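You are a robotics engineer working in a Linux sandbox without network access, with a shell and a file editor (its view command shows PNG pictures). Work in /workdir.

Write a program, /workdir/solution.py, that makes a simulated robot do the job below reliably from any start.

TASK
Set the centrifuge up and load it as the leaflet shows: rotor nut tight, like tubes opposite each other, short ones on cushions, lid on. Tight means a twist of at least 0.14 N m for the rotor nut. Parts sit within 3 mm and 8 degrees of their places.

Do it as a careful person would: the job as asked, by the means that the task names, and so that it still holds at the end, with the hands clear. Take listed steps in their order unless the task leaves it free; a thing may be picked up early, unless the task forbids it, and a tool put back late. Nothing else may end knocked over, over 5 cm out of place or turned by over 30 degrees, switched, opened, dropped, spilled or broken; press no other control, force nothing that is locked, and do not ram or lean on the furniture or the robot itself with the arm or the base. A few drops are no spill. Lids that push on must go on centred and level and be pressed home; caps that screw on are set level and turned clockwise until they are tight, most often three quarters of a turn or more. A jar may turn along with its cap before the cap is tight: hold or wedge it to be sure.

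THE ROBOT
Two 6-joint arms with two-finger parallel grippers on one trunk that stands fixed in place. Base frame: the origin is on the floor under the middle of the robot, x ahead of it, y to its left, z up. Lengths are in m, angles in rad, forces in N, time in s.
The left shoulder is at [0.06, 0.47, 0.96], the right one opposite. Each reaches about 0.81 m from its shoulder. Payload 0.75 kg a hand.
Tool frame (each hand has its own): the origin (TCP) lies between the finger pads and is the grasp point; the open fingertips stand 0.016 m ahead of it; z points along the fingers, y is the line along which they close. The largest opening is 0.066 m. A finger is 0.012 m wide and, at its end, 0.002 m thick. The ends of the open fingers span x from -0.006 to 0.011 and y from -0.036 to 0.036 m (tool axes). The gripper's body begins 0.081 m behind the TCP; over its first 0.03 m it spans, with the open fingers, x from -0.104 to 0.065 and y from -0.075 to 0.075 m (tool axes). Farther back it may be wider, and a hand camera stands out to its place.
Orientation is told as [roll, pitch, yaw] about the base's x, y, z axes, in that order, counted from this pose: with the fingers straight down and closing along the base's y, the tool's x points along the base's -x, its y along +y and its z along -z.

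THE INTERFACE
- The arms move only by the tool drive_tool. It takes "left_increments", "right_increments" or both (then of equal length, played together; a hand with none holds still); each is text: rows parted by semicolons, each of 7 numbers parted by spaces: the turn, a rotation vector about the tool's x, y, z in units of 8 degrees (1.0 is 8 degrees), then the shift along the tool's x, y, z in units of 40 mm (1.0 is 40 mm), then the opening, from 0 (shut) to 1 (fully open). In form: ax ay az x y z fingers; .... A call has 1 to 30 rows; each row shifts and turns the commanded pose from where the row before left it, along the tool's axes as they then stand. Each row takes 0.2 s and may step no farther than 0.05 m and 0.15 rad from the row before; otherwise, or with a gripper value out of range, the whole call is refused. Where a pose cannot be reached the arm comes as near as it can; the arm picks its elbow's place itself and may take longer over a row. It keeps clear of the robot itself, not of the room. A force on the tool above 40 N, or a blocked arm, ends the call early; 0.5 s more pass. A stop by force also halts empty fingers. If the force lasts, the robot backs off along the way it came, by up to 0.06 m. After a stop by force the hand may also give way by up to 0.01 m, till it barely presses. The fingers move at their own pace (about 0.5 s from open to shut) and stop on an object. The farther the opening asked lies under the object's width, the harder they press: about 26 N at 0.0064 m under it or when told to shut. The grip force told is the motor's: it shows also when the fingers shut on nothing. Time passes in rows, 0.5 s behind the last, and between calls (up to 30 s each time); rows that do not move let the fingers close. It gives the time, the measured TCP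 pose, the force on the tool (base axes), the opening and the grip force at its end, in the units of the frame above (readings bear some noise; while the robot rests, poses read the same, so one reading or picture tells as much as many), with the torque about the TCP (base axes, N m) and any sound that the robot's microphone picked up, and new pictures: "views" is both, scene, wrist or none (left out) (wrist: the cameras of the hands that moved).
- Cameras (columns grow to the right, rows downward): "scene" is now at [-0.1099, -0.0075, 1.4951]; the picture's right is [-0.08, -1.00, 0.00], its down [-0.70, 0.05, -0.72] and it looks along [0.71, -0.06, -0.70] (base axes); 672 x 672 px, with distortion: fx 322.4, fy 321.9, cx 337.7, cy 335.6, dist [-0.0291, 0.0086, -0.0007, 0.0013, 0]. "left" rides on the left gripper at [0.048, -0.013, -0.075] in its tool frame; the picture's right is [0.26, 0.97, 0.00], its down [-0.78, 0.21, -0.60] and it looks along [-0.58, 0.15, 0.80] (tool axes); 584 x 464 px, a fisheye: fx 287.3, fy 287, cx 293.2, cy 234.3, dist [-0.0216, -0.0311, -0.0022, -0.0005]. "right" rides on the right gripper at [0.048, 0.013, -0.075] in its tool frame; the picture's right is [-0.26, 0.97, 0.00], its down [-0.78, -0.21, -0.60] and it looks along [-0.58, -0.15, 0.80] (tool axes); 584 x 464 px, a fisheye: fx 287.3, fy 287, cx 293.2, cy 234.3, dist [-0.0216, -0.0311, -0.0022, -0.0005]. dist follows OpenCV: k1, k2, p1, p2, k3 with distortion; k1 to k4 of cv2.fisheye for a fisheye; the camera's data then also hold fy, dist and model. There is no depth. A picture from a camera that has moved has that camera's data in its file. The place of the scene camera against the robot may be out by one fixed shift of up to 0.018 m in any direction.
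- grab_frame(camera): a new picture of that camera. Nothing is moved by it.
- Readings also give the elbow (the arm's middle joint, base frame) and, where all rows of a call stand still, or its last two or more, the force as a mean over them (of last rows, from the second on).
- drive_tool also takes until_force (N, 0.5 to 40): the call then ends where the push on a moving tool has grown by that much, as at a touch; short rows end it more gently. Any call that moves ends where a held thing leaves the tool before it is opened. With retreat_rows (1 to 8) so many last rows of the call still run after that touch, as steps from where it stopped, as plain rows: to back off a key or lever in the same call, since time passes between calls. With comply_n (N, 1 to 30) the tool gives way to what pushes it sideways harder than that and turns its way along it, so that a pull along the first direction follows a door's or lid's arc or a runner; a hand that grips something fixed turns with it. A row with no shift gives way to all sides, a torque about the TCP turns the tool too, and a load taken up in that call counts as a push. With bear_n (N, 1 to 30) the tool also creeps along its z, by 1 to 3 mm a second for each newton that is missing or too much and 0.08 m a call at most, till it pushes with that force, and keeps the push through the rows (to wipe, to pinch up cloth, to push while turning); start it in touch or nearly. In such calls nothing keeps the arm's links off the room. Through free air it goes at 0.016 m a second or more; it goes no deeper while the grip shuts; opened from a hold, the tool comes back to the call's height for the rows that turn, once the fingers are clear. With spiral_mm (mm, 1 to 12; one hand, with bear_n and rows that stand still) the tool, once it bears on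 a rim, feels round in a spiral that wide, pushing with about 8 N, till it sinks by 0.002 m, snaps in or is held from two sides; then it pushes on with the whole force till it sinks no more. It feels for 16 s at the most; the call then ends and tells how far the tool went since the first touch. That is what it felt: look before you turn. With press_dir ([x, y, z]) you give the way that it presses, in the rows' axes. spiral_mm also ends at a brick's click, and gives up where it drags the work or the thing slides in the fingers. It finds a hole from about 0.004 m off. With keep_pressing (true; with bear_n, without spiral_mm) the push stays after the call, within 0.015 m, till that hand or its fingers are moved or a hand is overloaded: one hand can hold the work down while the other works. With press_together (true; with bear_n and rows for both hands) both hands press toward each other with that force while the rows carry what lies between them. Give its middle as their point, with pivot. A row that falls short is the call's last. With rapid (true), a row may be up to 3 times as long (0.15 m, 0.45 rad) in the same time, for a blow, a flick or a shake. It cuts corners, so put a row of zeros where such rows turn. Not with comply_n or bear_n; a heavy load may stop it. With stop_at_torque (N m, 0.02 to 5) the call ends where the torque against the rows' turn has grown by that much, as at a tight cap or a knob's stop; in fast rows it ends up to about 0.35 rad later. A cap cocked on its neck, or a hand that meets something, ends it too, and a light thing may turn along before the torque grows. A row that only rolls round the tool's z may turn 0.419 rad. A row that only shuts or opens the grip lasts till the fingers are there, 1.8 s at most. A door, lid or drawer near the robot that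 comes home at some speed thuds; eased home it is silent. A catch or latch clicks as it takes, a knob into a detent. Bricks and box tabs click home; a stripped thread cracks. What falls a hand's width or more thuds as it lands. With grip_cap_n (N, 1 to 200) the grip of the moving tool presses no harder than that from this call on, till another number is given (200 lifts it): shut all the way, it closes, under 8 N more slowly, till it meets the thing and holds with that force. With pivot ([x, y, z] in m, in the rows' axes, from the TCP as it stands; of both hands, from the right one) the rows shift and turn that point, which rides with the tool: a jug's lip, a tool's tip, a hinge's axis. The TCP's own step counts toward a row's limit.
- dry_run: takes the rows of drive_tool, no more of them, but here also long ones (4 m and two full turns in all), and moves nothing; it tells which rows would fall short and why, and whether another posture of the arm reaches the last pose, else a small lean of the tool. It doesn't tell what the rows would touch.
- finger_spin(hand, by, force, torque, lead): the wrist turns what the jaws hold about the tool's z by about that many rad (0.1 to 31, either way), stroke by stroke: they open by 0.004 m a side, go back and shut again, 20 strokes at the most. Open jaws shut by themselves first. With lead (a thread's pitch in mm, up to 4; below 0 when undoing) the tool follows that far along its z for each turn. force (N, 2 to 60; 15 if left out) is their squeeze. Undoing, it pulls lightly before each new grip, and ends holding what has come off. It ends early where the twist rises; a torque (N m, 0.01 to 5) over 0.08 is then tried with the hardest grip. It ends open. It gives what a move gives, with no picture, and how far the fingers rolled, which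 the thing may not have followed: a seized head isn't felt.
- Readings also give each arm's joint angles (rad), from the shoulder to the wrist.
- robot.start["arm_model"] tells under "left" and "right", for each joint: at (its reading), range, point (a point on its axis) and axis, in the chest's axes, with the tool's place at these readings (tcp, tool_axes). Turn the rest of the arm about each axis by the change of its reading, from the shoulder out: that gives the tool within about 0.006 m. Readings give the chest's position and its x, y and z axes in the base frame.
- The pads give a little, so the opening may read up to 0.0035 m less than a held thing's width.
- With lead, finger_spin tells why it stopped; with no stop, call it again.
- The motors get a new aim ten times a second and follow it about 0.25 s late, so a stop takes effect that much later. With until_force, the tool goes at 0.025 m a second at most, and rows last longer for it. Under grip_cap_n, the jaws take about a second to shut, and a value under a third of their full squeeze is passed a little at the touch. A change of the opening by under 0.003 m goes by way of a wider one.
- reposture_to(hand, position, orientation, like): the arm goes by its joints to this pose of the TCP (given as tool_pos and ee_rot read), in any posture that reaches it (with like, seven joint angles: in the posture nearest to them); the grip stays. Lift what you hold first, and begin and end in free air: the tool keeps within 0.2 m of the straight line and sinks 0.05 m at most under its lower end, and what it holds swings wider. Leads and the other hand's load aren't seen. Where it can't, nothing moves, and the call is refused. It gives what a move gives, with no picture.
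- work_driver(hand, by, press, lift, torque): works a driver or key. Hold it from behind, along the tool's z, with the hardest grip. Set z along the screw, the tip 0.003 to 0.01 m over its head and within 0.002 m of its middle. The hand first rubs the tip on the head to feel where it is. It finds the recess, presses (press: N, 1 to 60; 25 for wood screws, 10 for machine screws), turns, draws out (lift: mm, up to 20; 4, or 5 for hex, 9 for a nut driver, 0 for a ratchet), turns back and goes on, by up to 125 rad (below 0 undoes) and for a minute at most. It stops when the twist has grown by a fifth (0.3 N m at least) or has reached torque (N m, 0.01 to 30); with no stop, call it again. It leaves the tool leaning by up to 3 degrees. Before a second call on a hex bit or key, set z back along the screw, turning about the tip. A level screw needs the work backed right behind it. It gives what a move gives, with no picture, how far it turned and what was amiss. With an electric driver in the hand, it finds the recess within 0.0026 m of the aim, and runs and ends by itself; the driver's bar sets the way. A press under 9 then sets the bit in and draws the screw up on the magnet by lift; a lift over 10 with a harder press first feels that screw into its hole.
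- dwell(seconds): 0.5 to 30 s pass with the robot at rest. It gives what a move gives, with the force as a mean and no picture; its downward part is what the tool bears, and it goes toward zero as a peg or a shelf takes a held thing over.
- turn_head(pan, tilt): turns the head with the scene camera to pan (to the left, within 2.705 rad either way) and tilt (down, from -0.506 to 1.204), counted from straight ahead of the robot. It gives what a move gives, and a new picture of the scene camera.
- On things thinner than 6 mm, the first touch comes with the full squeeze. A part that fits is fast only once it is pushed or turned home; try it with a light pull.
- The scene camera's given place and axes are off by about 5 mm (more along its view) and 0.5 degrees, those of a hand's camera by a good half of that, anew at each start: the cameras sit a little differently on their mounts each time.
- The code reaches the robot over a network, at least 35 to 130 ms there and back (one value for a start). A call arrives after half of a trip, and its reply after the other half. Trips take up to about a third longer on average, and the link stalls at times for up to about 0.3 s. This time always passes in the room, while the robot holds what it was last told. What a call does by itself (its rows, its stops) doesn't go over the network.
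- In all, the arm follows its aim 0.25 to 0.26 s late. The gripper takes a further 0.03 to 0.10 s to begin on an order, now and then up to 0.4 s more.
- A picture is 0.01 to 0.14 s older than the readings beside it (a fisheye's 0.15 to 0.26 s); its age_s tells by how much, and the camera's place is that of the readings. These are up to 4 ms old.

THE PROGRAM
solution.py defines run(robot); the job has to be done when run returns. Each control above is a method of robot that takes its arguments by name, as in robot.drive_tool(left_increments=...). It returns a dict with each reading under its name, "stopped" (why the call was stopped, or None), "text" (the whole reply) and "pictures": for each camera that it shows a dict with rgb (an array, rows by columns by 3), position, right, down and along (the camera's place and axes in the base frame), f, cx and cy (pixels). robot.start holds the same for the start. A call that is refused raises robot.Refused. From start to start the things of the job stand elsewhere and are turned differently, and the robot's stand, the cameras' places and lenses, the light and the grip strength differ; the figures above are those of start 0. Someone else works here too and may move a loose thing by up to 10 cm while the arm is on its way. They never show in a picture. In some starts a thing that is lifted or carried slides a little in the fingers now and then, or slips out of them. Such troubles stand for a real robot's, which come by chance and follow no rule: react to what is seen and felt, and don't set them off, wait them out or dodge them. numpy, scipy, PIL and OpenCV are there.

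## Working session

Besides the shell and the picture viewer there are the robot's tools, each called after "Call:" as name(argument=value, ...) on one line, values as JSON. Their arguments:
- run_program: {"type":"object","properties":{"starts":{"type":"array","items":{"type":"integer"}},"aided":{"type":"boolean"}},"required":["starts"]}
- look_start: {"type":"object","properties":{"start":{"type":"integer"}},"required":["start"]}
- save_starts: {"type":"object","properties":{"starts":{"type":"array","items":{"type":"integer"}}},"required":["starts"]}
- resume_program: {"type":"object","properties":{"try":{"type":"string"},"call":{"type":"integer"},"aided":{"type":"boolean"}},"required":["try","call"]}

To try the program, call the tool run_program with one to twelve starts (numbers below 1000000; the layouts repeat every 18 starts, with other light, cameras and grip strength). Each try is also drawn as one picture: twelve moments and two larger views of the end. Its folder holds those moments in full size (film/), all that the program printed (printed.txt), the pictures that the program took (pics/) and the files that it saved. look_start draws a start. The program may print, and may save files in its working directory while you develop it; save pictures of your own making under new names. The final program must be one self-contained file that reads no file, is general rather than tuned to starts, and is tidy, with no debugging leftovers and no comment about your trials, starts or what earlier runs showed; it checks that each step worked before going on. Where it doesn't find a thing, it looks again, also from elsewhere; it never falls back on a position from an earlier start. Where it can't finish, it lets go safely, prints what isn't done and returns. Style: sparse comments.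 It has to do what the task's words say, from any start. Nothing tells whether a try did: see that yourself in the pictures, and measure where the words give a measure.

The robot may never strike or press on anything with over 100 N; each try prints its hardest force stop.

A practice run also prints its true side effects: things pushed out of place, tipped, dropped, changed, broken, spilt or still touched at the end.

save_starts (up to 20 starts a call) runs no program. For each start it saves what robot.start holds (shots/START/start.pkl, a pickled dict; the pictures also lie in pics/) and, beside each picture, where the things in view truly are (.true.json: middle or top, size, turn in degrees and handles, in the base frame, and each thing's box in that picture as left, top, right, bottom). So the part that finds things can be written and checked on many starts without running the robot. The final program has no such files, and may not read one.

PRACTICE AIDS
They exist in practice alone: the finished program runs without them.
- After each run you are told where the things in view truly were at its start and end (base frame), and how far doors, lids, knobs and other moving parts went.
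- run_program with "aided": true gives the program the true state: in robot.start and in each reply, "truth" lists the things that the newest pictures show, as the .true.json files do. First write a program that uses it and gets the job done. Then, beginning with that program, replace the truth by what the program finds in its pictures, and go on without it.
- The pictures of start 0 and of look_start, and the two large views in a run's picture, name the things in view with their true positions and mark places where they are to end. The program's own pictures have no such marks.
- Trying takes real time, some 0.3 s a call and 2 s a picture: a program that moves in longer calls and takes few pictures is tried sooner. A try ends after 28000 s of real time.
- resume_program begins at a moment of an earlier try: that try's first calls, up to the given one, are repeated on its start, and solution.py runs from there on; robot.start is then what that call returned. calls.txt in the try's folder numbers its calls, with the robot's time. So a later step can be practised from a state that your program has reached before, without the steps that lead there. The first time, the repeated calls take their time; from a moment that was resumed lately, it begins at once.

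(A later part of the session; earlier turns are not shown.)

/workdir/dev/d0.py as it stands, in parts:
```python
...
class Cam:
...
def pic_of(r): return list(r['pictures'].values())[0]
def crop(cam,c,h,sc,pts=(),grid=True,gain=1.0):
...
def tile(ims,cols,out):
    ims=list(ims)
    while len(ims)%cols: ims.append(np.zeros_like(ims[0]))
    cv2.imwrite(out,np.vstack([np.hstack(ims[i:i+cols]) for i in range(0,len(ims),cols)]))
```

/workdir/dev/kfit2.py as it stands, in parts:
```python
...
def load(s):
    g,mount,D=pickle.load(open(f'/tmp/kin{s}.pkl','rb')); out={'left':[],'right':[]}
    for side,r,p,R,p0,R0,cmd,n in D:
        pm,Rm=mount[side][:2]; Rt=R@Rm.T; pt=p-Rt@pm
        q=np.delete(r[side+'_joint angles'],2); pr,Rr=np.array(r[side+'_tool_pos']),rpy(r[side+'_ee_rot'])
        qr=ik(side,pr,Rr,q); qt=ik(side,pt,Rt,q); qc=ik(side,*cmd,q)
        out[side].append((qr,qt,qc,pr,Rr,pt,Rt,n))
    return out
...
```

```bash
cd /workdir; cut -c1-260 runs/006*/printed.txt | grep -v "^left_\|^right_\|^chest\|^head" ; cat > /tmp/a.py <<'E'
import sys; sys.path.insert(0,'/workdir/dev')
from d0 import *
log=pickle.load(open('/workdir/runs/006_start1/log.pkl','rb'))
C={t:Cam(pic_of(g)) for t,g,*_ in log}
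tile([crop(C['hand%d'%k],(300,230),150,3,gain=1.8) for k in range(4)],2,'/workdir/v/a.png')
tile([crop(C['leaf'+k],(300,270),130,3)[::-1,::-1] for k in 'BC'],2,'/workdir/v/b.png')
E
python3 /tmp/a.py
```

```text
 right cmd [ 0.35 -0.04  1.09] err mm [ 0.8 -2.9  1.2] rot [-0.28 -0.65 -0.15] F [-3.6 -2.  -0.8] w 0.066 t 9.5
0.595 every row is in reach
 left cmd [0.7721 0.47   0.924 ] err mm [ 0.4  0.  -2.1] rot [ 0.22  0.29 -0.05] F [-11.7   0.   -2.2] w 0.02 t 34.9
0.5958711893517926 [0.002, 1.0, 0.0, 0.557, -0.005, 0.89, 0.002] None
0.6 every row is in reach
 left cmd [0.777  0.47   0.9249] err mm [ 0.4  0.  -1.7] rot [ 0.22  0.29 -0.05] F [-8.6  0.1 -0.3] w 0.02 t 36.2
0.600930205581657 [0.002, 1.056, 0.0, 0.445, -0.005, 0.948, 0.002] None
0.602 every row is in reach
 left cmd [0.779  0.47   0.9253] err mm [-0.1  0.3 -1. ] rot [ 0.22  0.29 -0.05] F [-7.2  0.1  0. ] w 0.02 t 37.6
0.6026154522317756 [0.002, 1.077, 0.0, 0.4, -0.005, 0.97, 0.0] None
0.604 every row is in reach
 left cmd [0.7809 0.47   0.9257] err mm [0.5 0.3 0.4] rot [0.22 0.11 0.01] F [-4.8 -1.   1.1] w 0.02 t 39.0
0.6048944636509168 [0.0, 1.127, 0.0, 0.297, -0.005, 1.021, 0.0] None
0.6055 every row is in reach
 left cmd [0.7824 0.47   0.926 ] err mm [-0.9  0.4  0.1] rot [0.22 0.11 0.01] F [-4.  -0.1  0.1] w 0.02 t 40.3
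0.6049924630875685 [0.0, 1.127, 0.0, 0.295, -0.005, 1.021, 0.0] None
 left cmd [0.45 0.6  0.9 ] err mm [ 2.1 -1.4 -9.3] rot [-0.17  0.8   0.12] F [ 5.9  2.  -1.4] w 0.02 t 43.3
repost left cmd [0.45 0.6  0.85] err mm [ 0.  -1.   0.4] rot [0.   0.29 0.  ] F [1.7 0.  1.5] w 0.02 t 44.3
, -0.04, 0.0]
 left cmd [0.45 0.6  0.78] err mm [ 0.3 -0.5  0.4] rot [-0.11  0.29 -0.11] F [ 0.9 -0.8  2. ] w 0.0002 t 45.8
touch left cmd [0.45  0.6   0.735] err mm [-1.7 -1.6 -1. ] rot [-0.23  0.4  -0.11] F [ 0.2 -0.2  2.1] w 0.0002 t 48.4
clock: 48.4
still left cmd [0.4483 0.5984 0.734 ] err mm [-0.2  0.  -0.3] rot [-0.23  0.52 -0.11] F [-0.1 -0.2  1.3] w 0.0002 t 49.8
press left cmd [0.4483 0.5984 0.731 ] err mm [-1.2  0.1 -1.4] rot [-0.29  0.57 -0.11] F [-0.1 -0.1  1.4] w 0.0002 t 51.1
[-0.46, -0.46, 1.7]
press left cmd [0.4483 0.5984 0.728 ] err mm [-1.5  0.  -1.5] rot [-0.29  0.69 -0.11] F [-0.6 -0.7  2.3] w 0.0002 t 52.4
[-1.11, -0.09, 1.8]
press left cmd [0.4483 0.5984 0.725 ] err mm [-1.8 -0.2 -1.2] rot [-0.29  0.69 -0.11] F [-1.6 -0.2  1.8] w 0.0002 t 53.6
[-0.98, -0.88, 1.54]
press left cmd [0.4483 0.5984 0.722 ] err mm [-2.  -0.2 -1.6] rot [-0.29  0.69 -0.11] F [-1.9 -0.2  1.2] w 0.0002 t 54.9
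[-1.07, -0.53, 1.79]
up left cmd [0.4483 0.5984 0.802 ] err mm [ -7.3  -1.7 -18. ] rot [-0.91  2.64 -0.09] F [-1.   0.5 -2.9] w 0.0002 t 56.3
down left cmd [0.4483 0.5984 0.772 ] err mm [ 0.   0.7 -0.8] rot [-0.17  0.75 -0.11] F [-0.9 -1.3  1.6] w 0.0002 t 57.5
bear left cmd [0.4483 0.5984 0.772 ] err mm [ -3.1  -0.4 -56.5] rot [-0.4   1.03 -0.11] F [-2.9 -0.8  2.2] w 0.0002 t 62.4
clock: 62.4
still left cmd [0.4452 0.598  0.7155] err mm [ 0.2  0.1 -0.3] rot [-0.4   1.03 -0.11] F [-3.6 -1.1  2. ] w 0.0002 t 63.6
up left cmd [0.4452 0.598  0.7955] err mm [ -3.7  -0.9 -16.5] rot [-0.91  2.58 -0.09] F [-1.1  0.2 -3. ] w 0.0002 t 65.0
down left cmd [0.4452 0.598  0.7655] err mm [4.3 1.8 1.6] rot [-0.23  0.52 -0.11] F [0.2 0.3 2.4] w 0.0002 t 66.3
```

View /workdir/v/a.png

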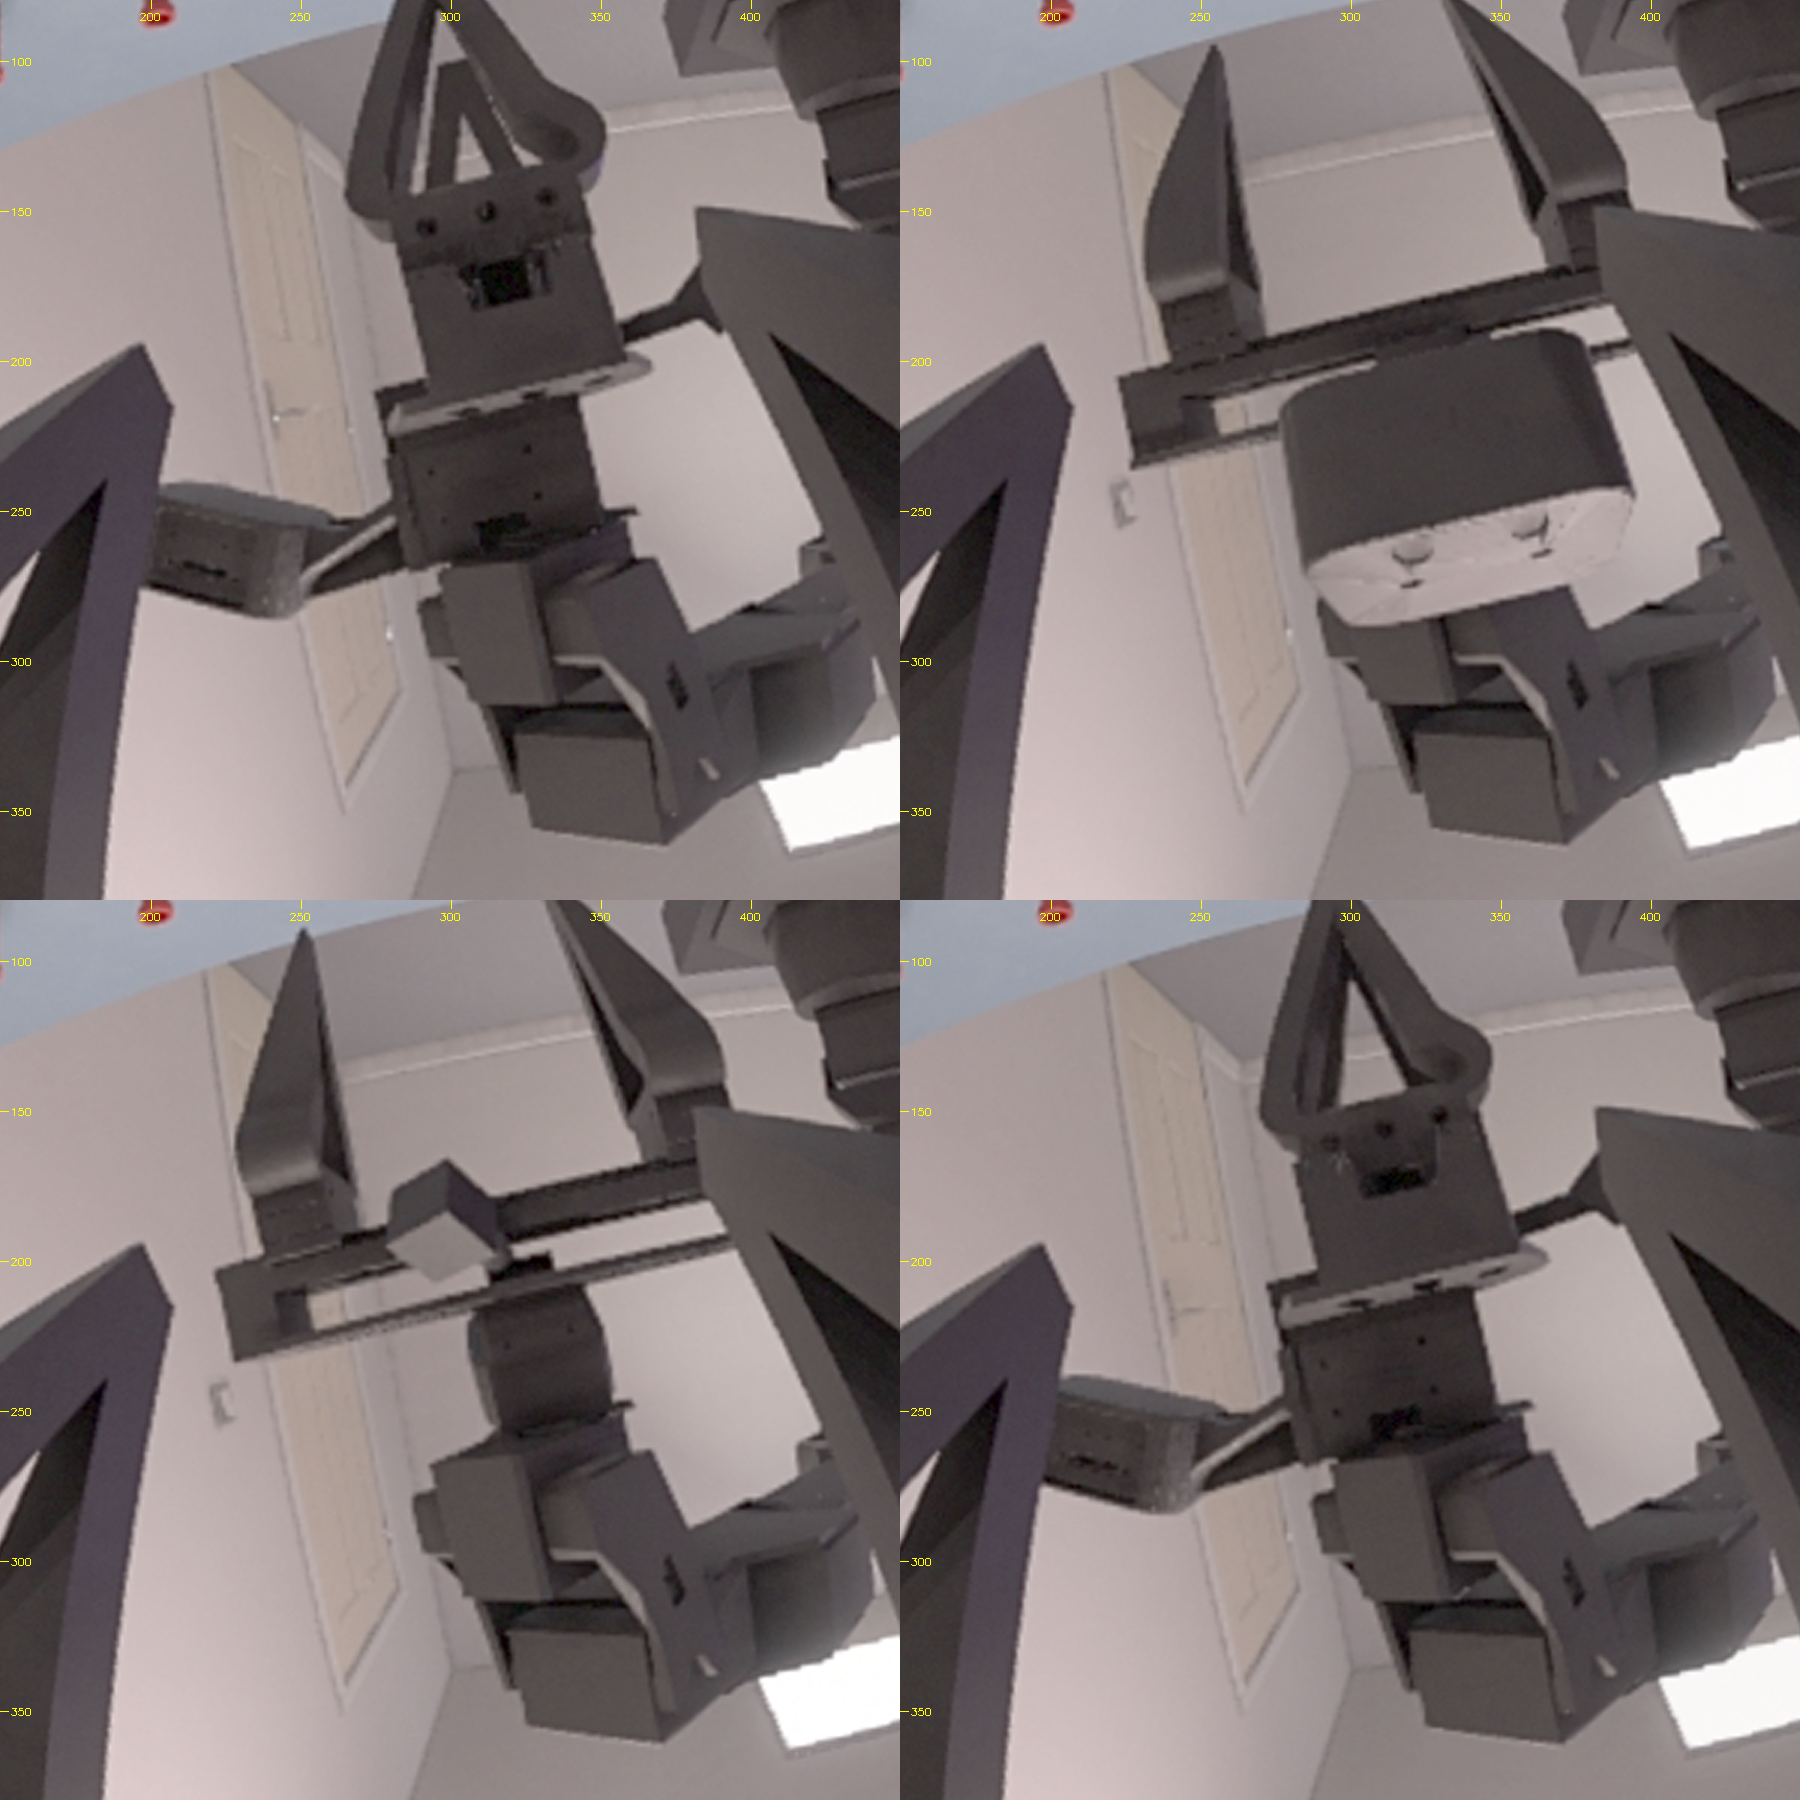

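View /workdir/v/b.png

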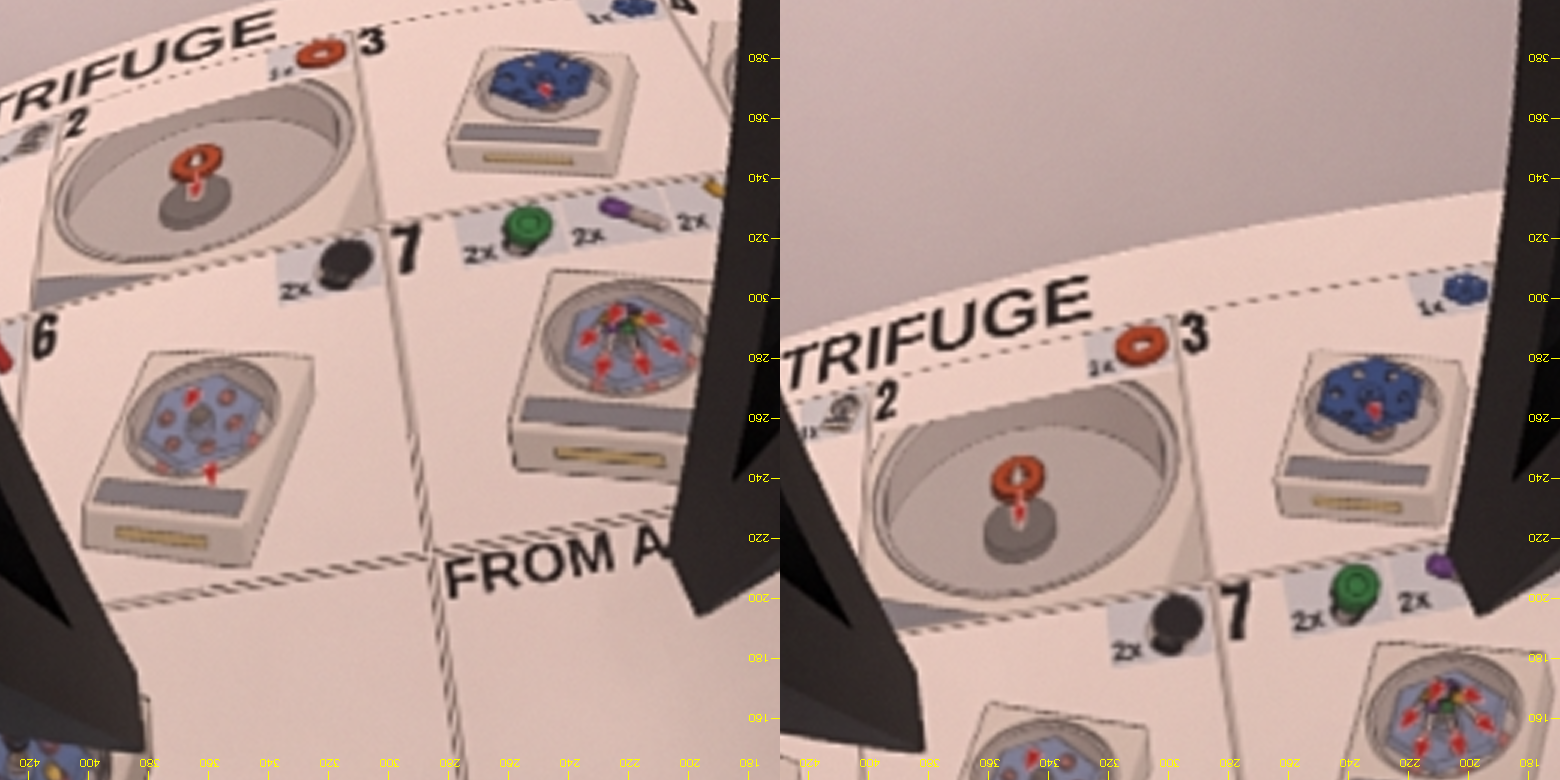

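```bash
cd /workdir; ls; ls dev; wc -l dev/*.py; cat dev/lib0.py dev/kin0.py dev/vis0.py
```

```text
dev
pics
runs
shots
solution.py
start0
v
cfit.py
d0.py
e1.py
e2.py
e3.py
e4.py
ffit.py
ffit2.py
ffit3.py
ffit4.py
fit0.py
fit1.py
kfit.py
kfit2.py
kfit3.py
kin0.py
lib0.py
mont.py
rfit.py
vis0.py
   18 dev/cfit.py
   95 dev/d0.py
   26 dev/e1.py
   39 dev/e2.py
   37 dev/e3.py
   35 dev/e4.py
   30 dev/ffit.py
   19 dev/ffit2.py
   19 dev/ffit3.py
   27 dev/ffit4.py
   78 dev/fit0.py
  107 dev/fit1.py
   46 dev/kfit.py
   18 dev/kfit2.py
   22 dev/kfit3.py
   16 dev/kin0.py
   30 dev/lib0.py
   15 dev/mont.py
   21 dev/rfit.py
   49 dev/vis0.py
  747 total
import numpy as np, cv2, pickle, time
from scipy.spatial.transform import Rotation as Rot
DOWN = np.diag([-1.0, 1.0, -1.0])
def rpy(r): return Rot.from_euler('xyz', r).as_matrix() @ DOWN
def unit(v): v=np.asarray(v,float); return v/np.linalg.norm(v)
class Arm:
    def __init__(s, robot, side):
        s.robot, s.side = robot, side
        s.take(robot.start); s.cp, s.cR, s.g = s.p.copy(), s.R.copy(), 1.0
    def take(s, r):
        s.r = r; s.p = np.array(r[s.side+'_tool_pos']); s.R = rpy(r[s.side+'_ee_rot'])
        s.F = np.array(r[s.side+'_ft_force']); s.w = r[s.side+'_opening']
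    def rows(s, p, R, g, step=0.04, turn=0.13, n=None):
        rv = Rot.from_matrix(s.cR.T @ R).as_rotvec()
        n = n or max(1, int(np.ceil(max(np.linalg.norm(p-s.cp)/step, np.linalg.norm(rv)/turn))))
        out=[]; Rk=s.cR.copy(); d=(p-s.cp)/n; dR=Rot.from_rotvec(rv/n).as_matrix()
        for k in range(n):
            out.append([*(rv/n/np.radians(8)), *(Rk.T@d/0.04), g]); Rk=Rk@dR
        return out
    def go(s, p=None, R=None, g=None, step=0.04, turn=0.13, hold=0, n=None, **kw):
        p = s.cp if p is None else np.array(p,float); R = s.cR if R is None else R; g = s.g if g is None else g
        rows = s.rows(p,R,g,step,turn,n) + [[0]*6+[g]]*hold
        for i in range(0,len(rows),30):
            t='; '.join(' '.join('%.5f'%v for v in r) for r in rows[i:i+30])
            r = s.robot.drive_tool(**{s.side+'_increments':t}, **kw); s.take(r)
            if r['stopped']: print('STOP', r['stopped']); break
        s.cp, s.cR, s.g = p.copy(), R.copy(), g
        return r
    def rep(s,tag=''):
        print(tag, s.side, 'cmd',s.cp.round(4),'err mm',((s.p-s.cp)*1000).round(1),'rot',np.degrees(Rot.from_matrix(s.R@s.cR.T).as_rotvec()).round(2),'F',s.F,'w',s.w,'t',s.r['clock'])
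def rx(a): c,s=np.cos(a),np.sin(a); return np.array([[1,0,0],[0,c,-s],[0,s,c]])
def ry(a): c,s=np.cos(a),np.sin(a); return np.array([[c,0,s],[0,1,0],[-s,0,c]])
def rz(a): c,s=np.cos(a),np.sin(a); return np.array([[c,-s,0],[s,c,0],[0,0,1]])
SH={'left':np.array([0.06,0.47,0.96]),'right':np.array([0.06,-0.47,0.96])}
SG={'left':-1,'right':1}
def fk(side,q):
    m=SG[side]; q=[q[0],q[1],q[3],q[4],q[5],q[6]] if len(q)==7 else q
    R=rz(m*q[0])@ry(q[1]); p=SH[side]+R@[0.05955,0,0.3]
    R=R@ry(q[2]); p=p+R@[0,0,0.3]
    R=R@rz(m*q[3])@ry(q[4])@rz(m*q[5])
    return p+R@[0,0,0.1997],R
def reach(side,p,R): return np.linalg.norm(p-0.1997*R[:,2]-SH[side])
def aim(az,tilt,roll=0.0): return rz(az)@ry(-tilt)@DOWN@rz(roll)
def lookat(side,target,dist,R):
    cam=np.array([0.048,0.013*SG[side],-0.075]); d=unit([-0.58,-0.15*SG[side],0.8])
    return np.array(target)-R@(cam+dist*d)
from scipy.optimize import least_squares
from scipy.ndimage import map_coordinates, gaussian_filter
class Cam:
    def __init__(s,pic):
        s.rgb=pic['rgb']; s.k=np.array(pic['dist'],float); s.fish=pic['model']=='fisheye'
        s.f=np.array([pic['f'],pic['fy']]); s.c=np.array([pic['cx'],pic['cy']])
        s.p=np.array(pic['position'],float)
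        u,_,vt=np.linalg.svd(np.column_stack([pic['right'],pic['down'],pic['along']])); s.R=u@vt
        s.img=gaussian_filter(s.rgb.astype(np.float32),(0.7,0.7,0))
    def pc(s,X):
        k=s.k
        if s.fish:
            r=np.hypot(X[...,0],X[...,1])+1e-12; t=np.arctan2(r,X[...,2]); t=np.minimum(t,1.5); t2=t*t
            return X[...,:2]*(t*(1+t2*(k[0]+t2*(k[1]+t2*(k[2]+t2*k[3]))))/r)[...,None]*s.f+s.c
        x,y=X[...,0]/X[...,2],X[...,1]/X[...,2]; r2=x*x+y*y; d=1+r2*(k[0]+r2*(k[1]+r2*k[4]))
        return np.stack([x*d+2*k[2]*x*y+k[3]*(r2+2*x*x),y*d+k[2]*(r2+2*y*y)+2*k[3]*x*y],-1)*s.f+s.c
    def proj(s,P): return s.pc((np.asarray(P,float)-s.p)@s.R)
    def rayc(s,uv):
        m=(np.asarray(uv,float)-s.c)/s.f; k=s.k
        if s.fish:
            d=np.linalg.norm(m,axis=-1)+1e-12; t=d.copy()
            for _ in range(12): t2=t*t; t=d/(1+t2*(k[0]+t2*(k[1]+t2*(k[2]+t2*k[3]))))
            return np.concatenate([m*(np.sin(t)/d)[...,None],np.cos(t)[...,None]],-1)
        X=np.concatenate([m,np.ones(m.shape[:-1]+(1,))],-1)
        for _ in range(8): X[...,:2]+=m-(s.pc(X)-s.c)/s.f
        return X/np.linalg.norm(X,axis=-1,keepdims=True)
    def ray(s,uv): return s.rayc(uv)@s.R.T
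    def onz(s,uv,z):
        d=s.ray(uv); return s.p+d*((z-s.p[2])/d[...,2])[...,None]
def circ(r,z,n=72,c=(0,0)):
    a=np.arange(n)*2*np.pi/n
    return np.stack([c[0]+r*np.cos(a),c[1]+r*np.sin(a),np.full(n,z)],1)
def pic_of(r): return list(r['pictures'].values())[0]
def crop(cam,c,h,sc,pts=(),grid=True,gain=1.0):
    x0,y0=int(c[0]-h),int(c[1]-h)
    M=np.array([[sc,0,-x0*sc+(sc-1)/2],[0,sc,-y0*sc+(sc-1)/2]],float)
    im=cv2.warpAffine(np.clip(255*(cam.rgb[...,::-1]/255.)**(1/gain),0,255).astype(np.uint8),M,(int(2*h*sc),int(2*h*sc)),flags=cv2.INTER_CUBIC)
    for i,p in enumerate(pts):
        for q in np.atleast_2d(p):
            if np.all(np.isfinite(q)): cv2.circle(im,tuple((M@[q[0],q[1],1]*16).astype(int)),16,[(0,255,0),(0,255,255),(255,255,0),(255,0,255)][i%4],-1,cv2.LINE_AA,4)
    if grid:
        st=10 if h<=70 else 20 if h<150 else 50
        for x in range((x0//st+1)*st,x0+2*h,st): u=int(M[0]@[x,0,1]); cv2.line(im,(u,0),(u,8),(0,255,255)); cv2.putText(im,str(x),(u-12,20),0,0.35,(0,255,255))
        for y in range((y0//st+1)*st,y0+2*h,st): u=int(M[1]@[0,y,1]); cv2.line(im,(0,u),(8,u),(0,255,255)); cv2.putText(im,str(y),(10,u+4),0,0.35,(0,255,255))
    return im
def tile(ims,cols,out):
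    ims=list(ims)
    while len(ims)%cols: ims.append(np.zeros_like(ims[0]))
    cv2.imwrite(out,np.vstack([np.hstack(ims[i:i+cols]) for i in range(0,len(ims),cols)]))
```

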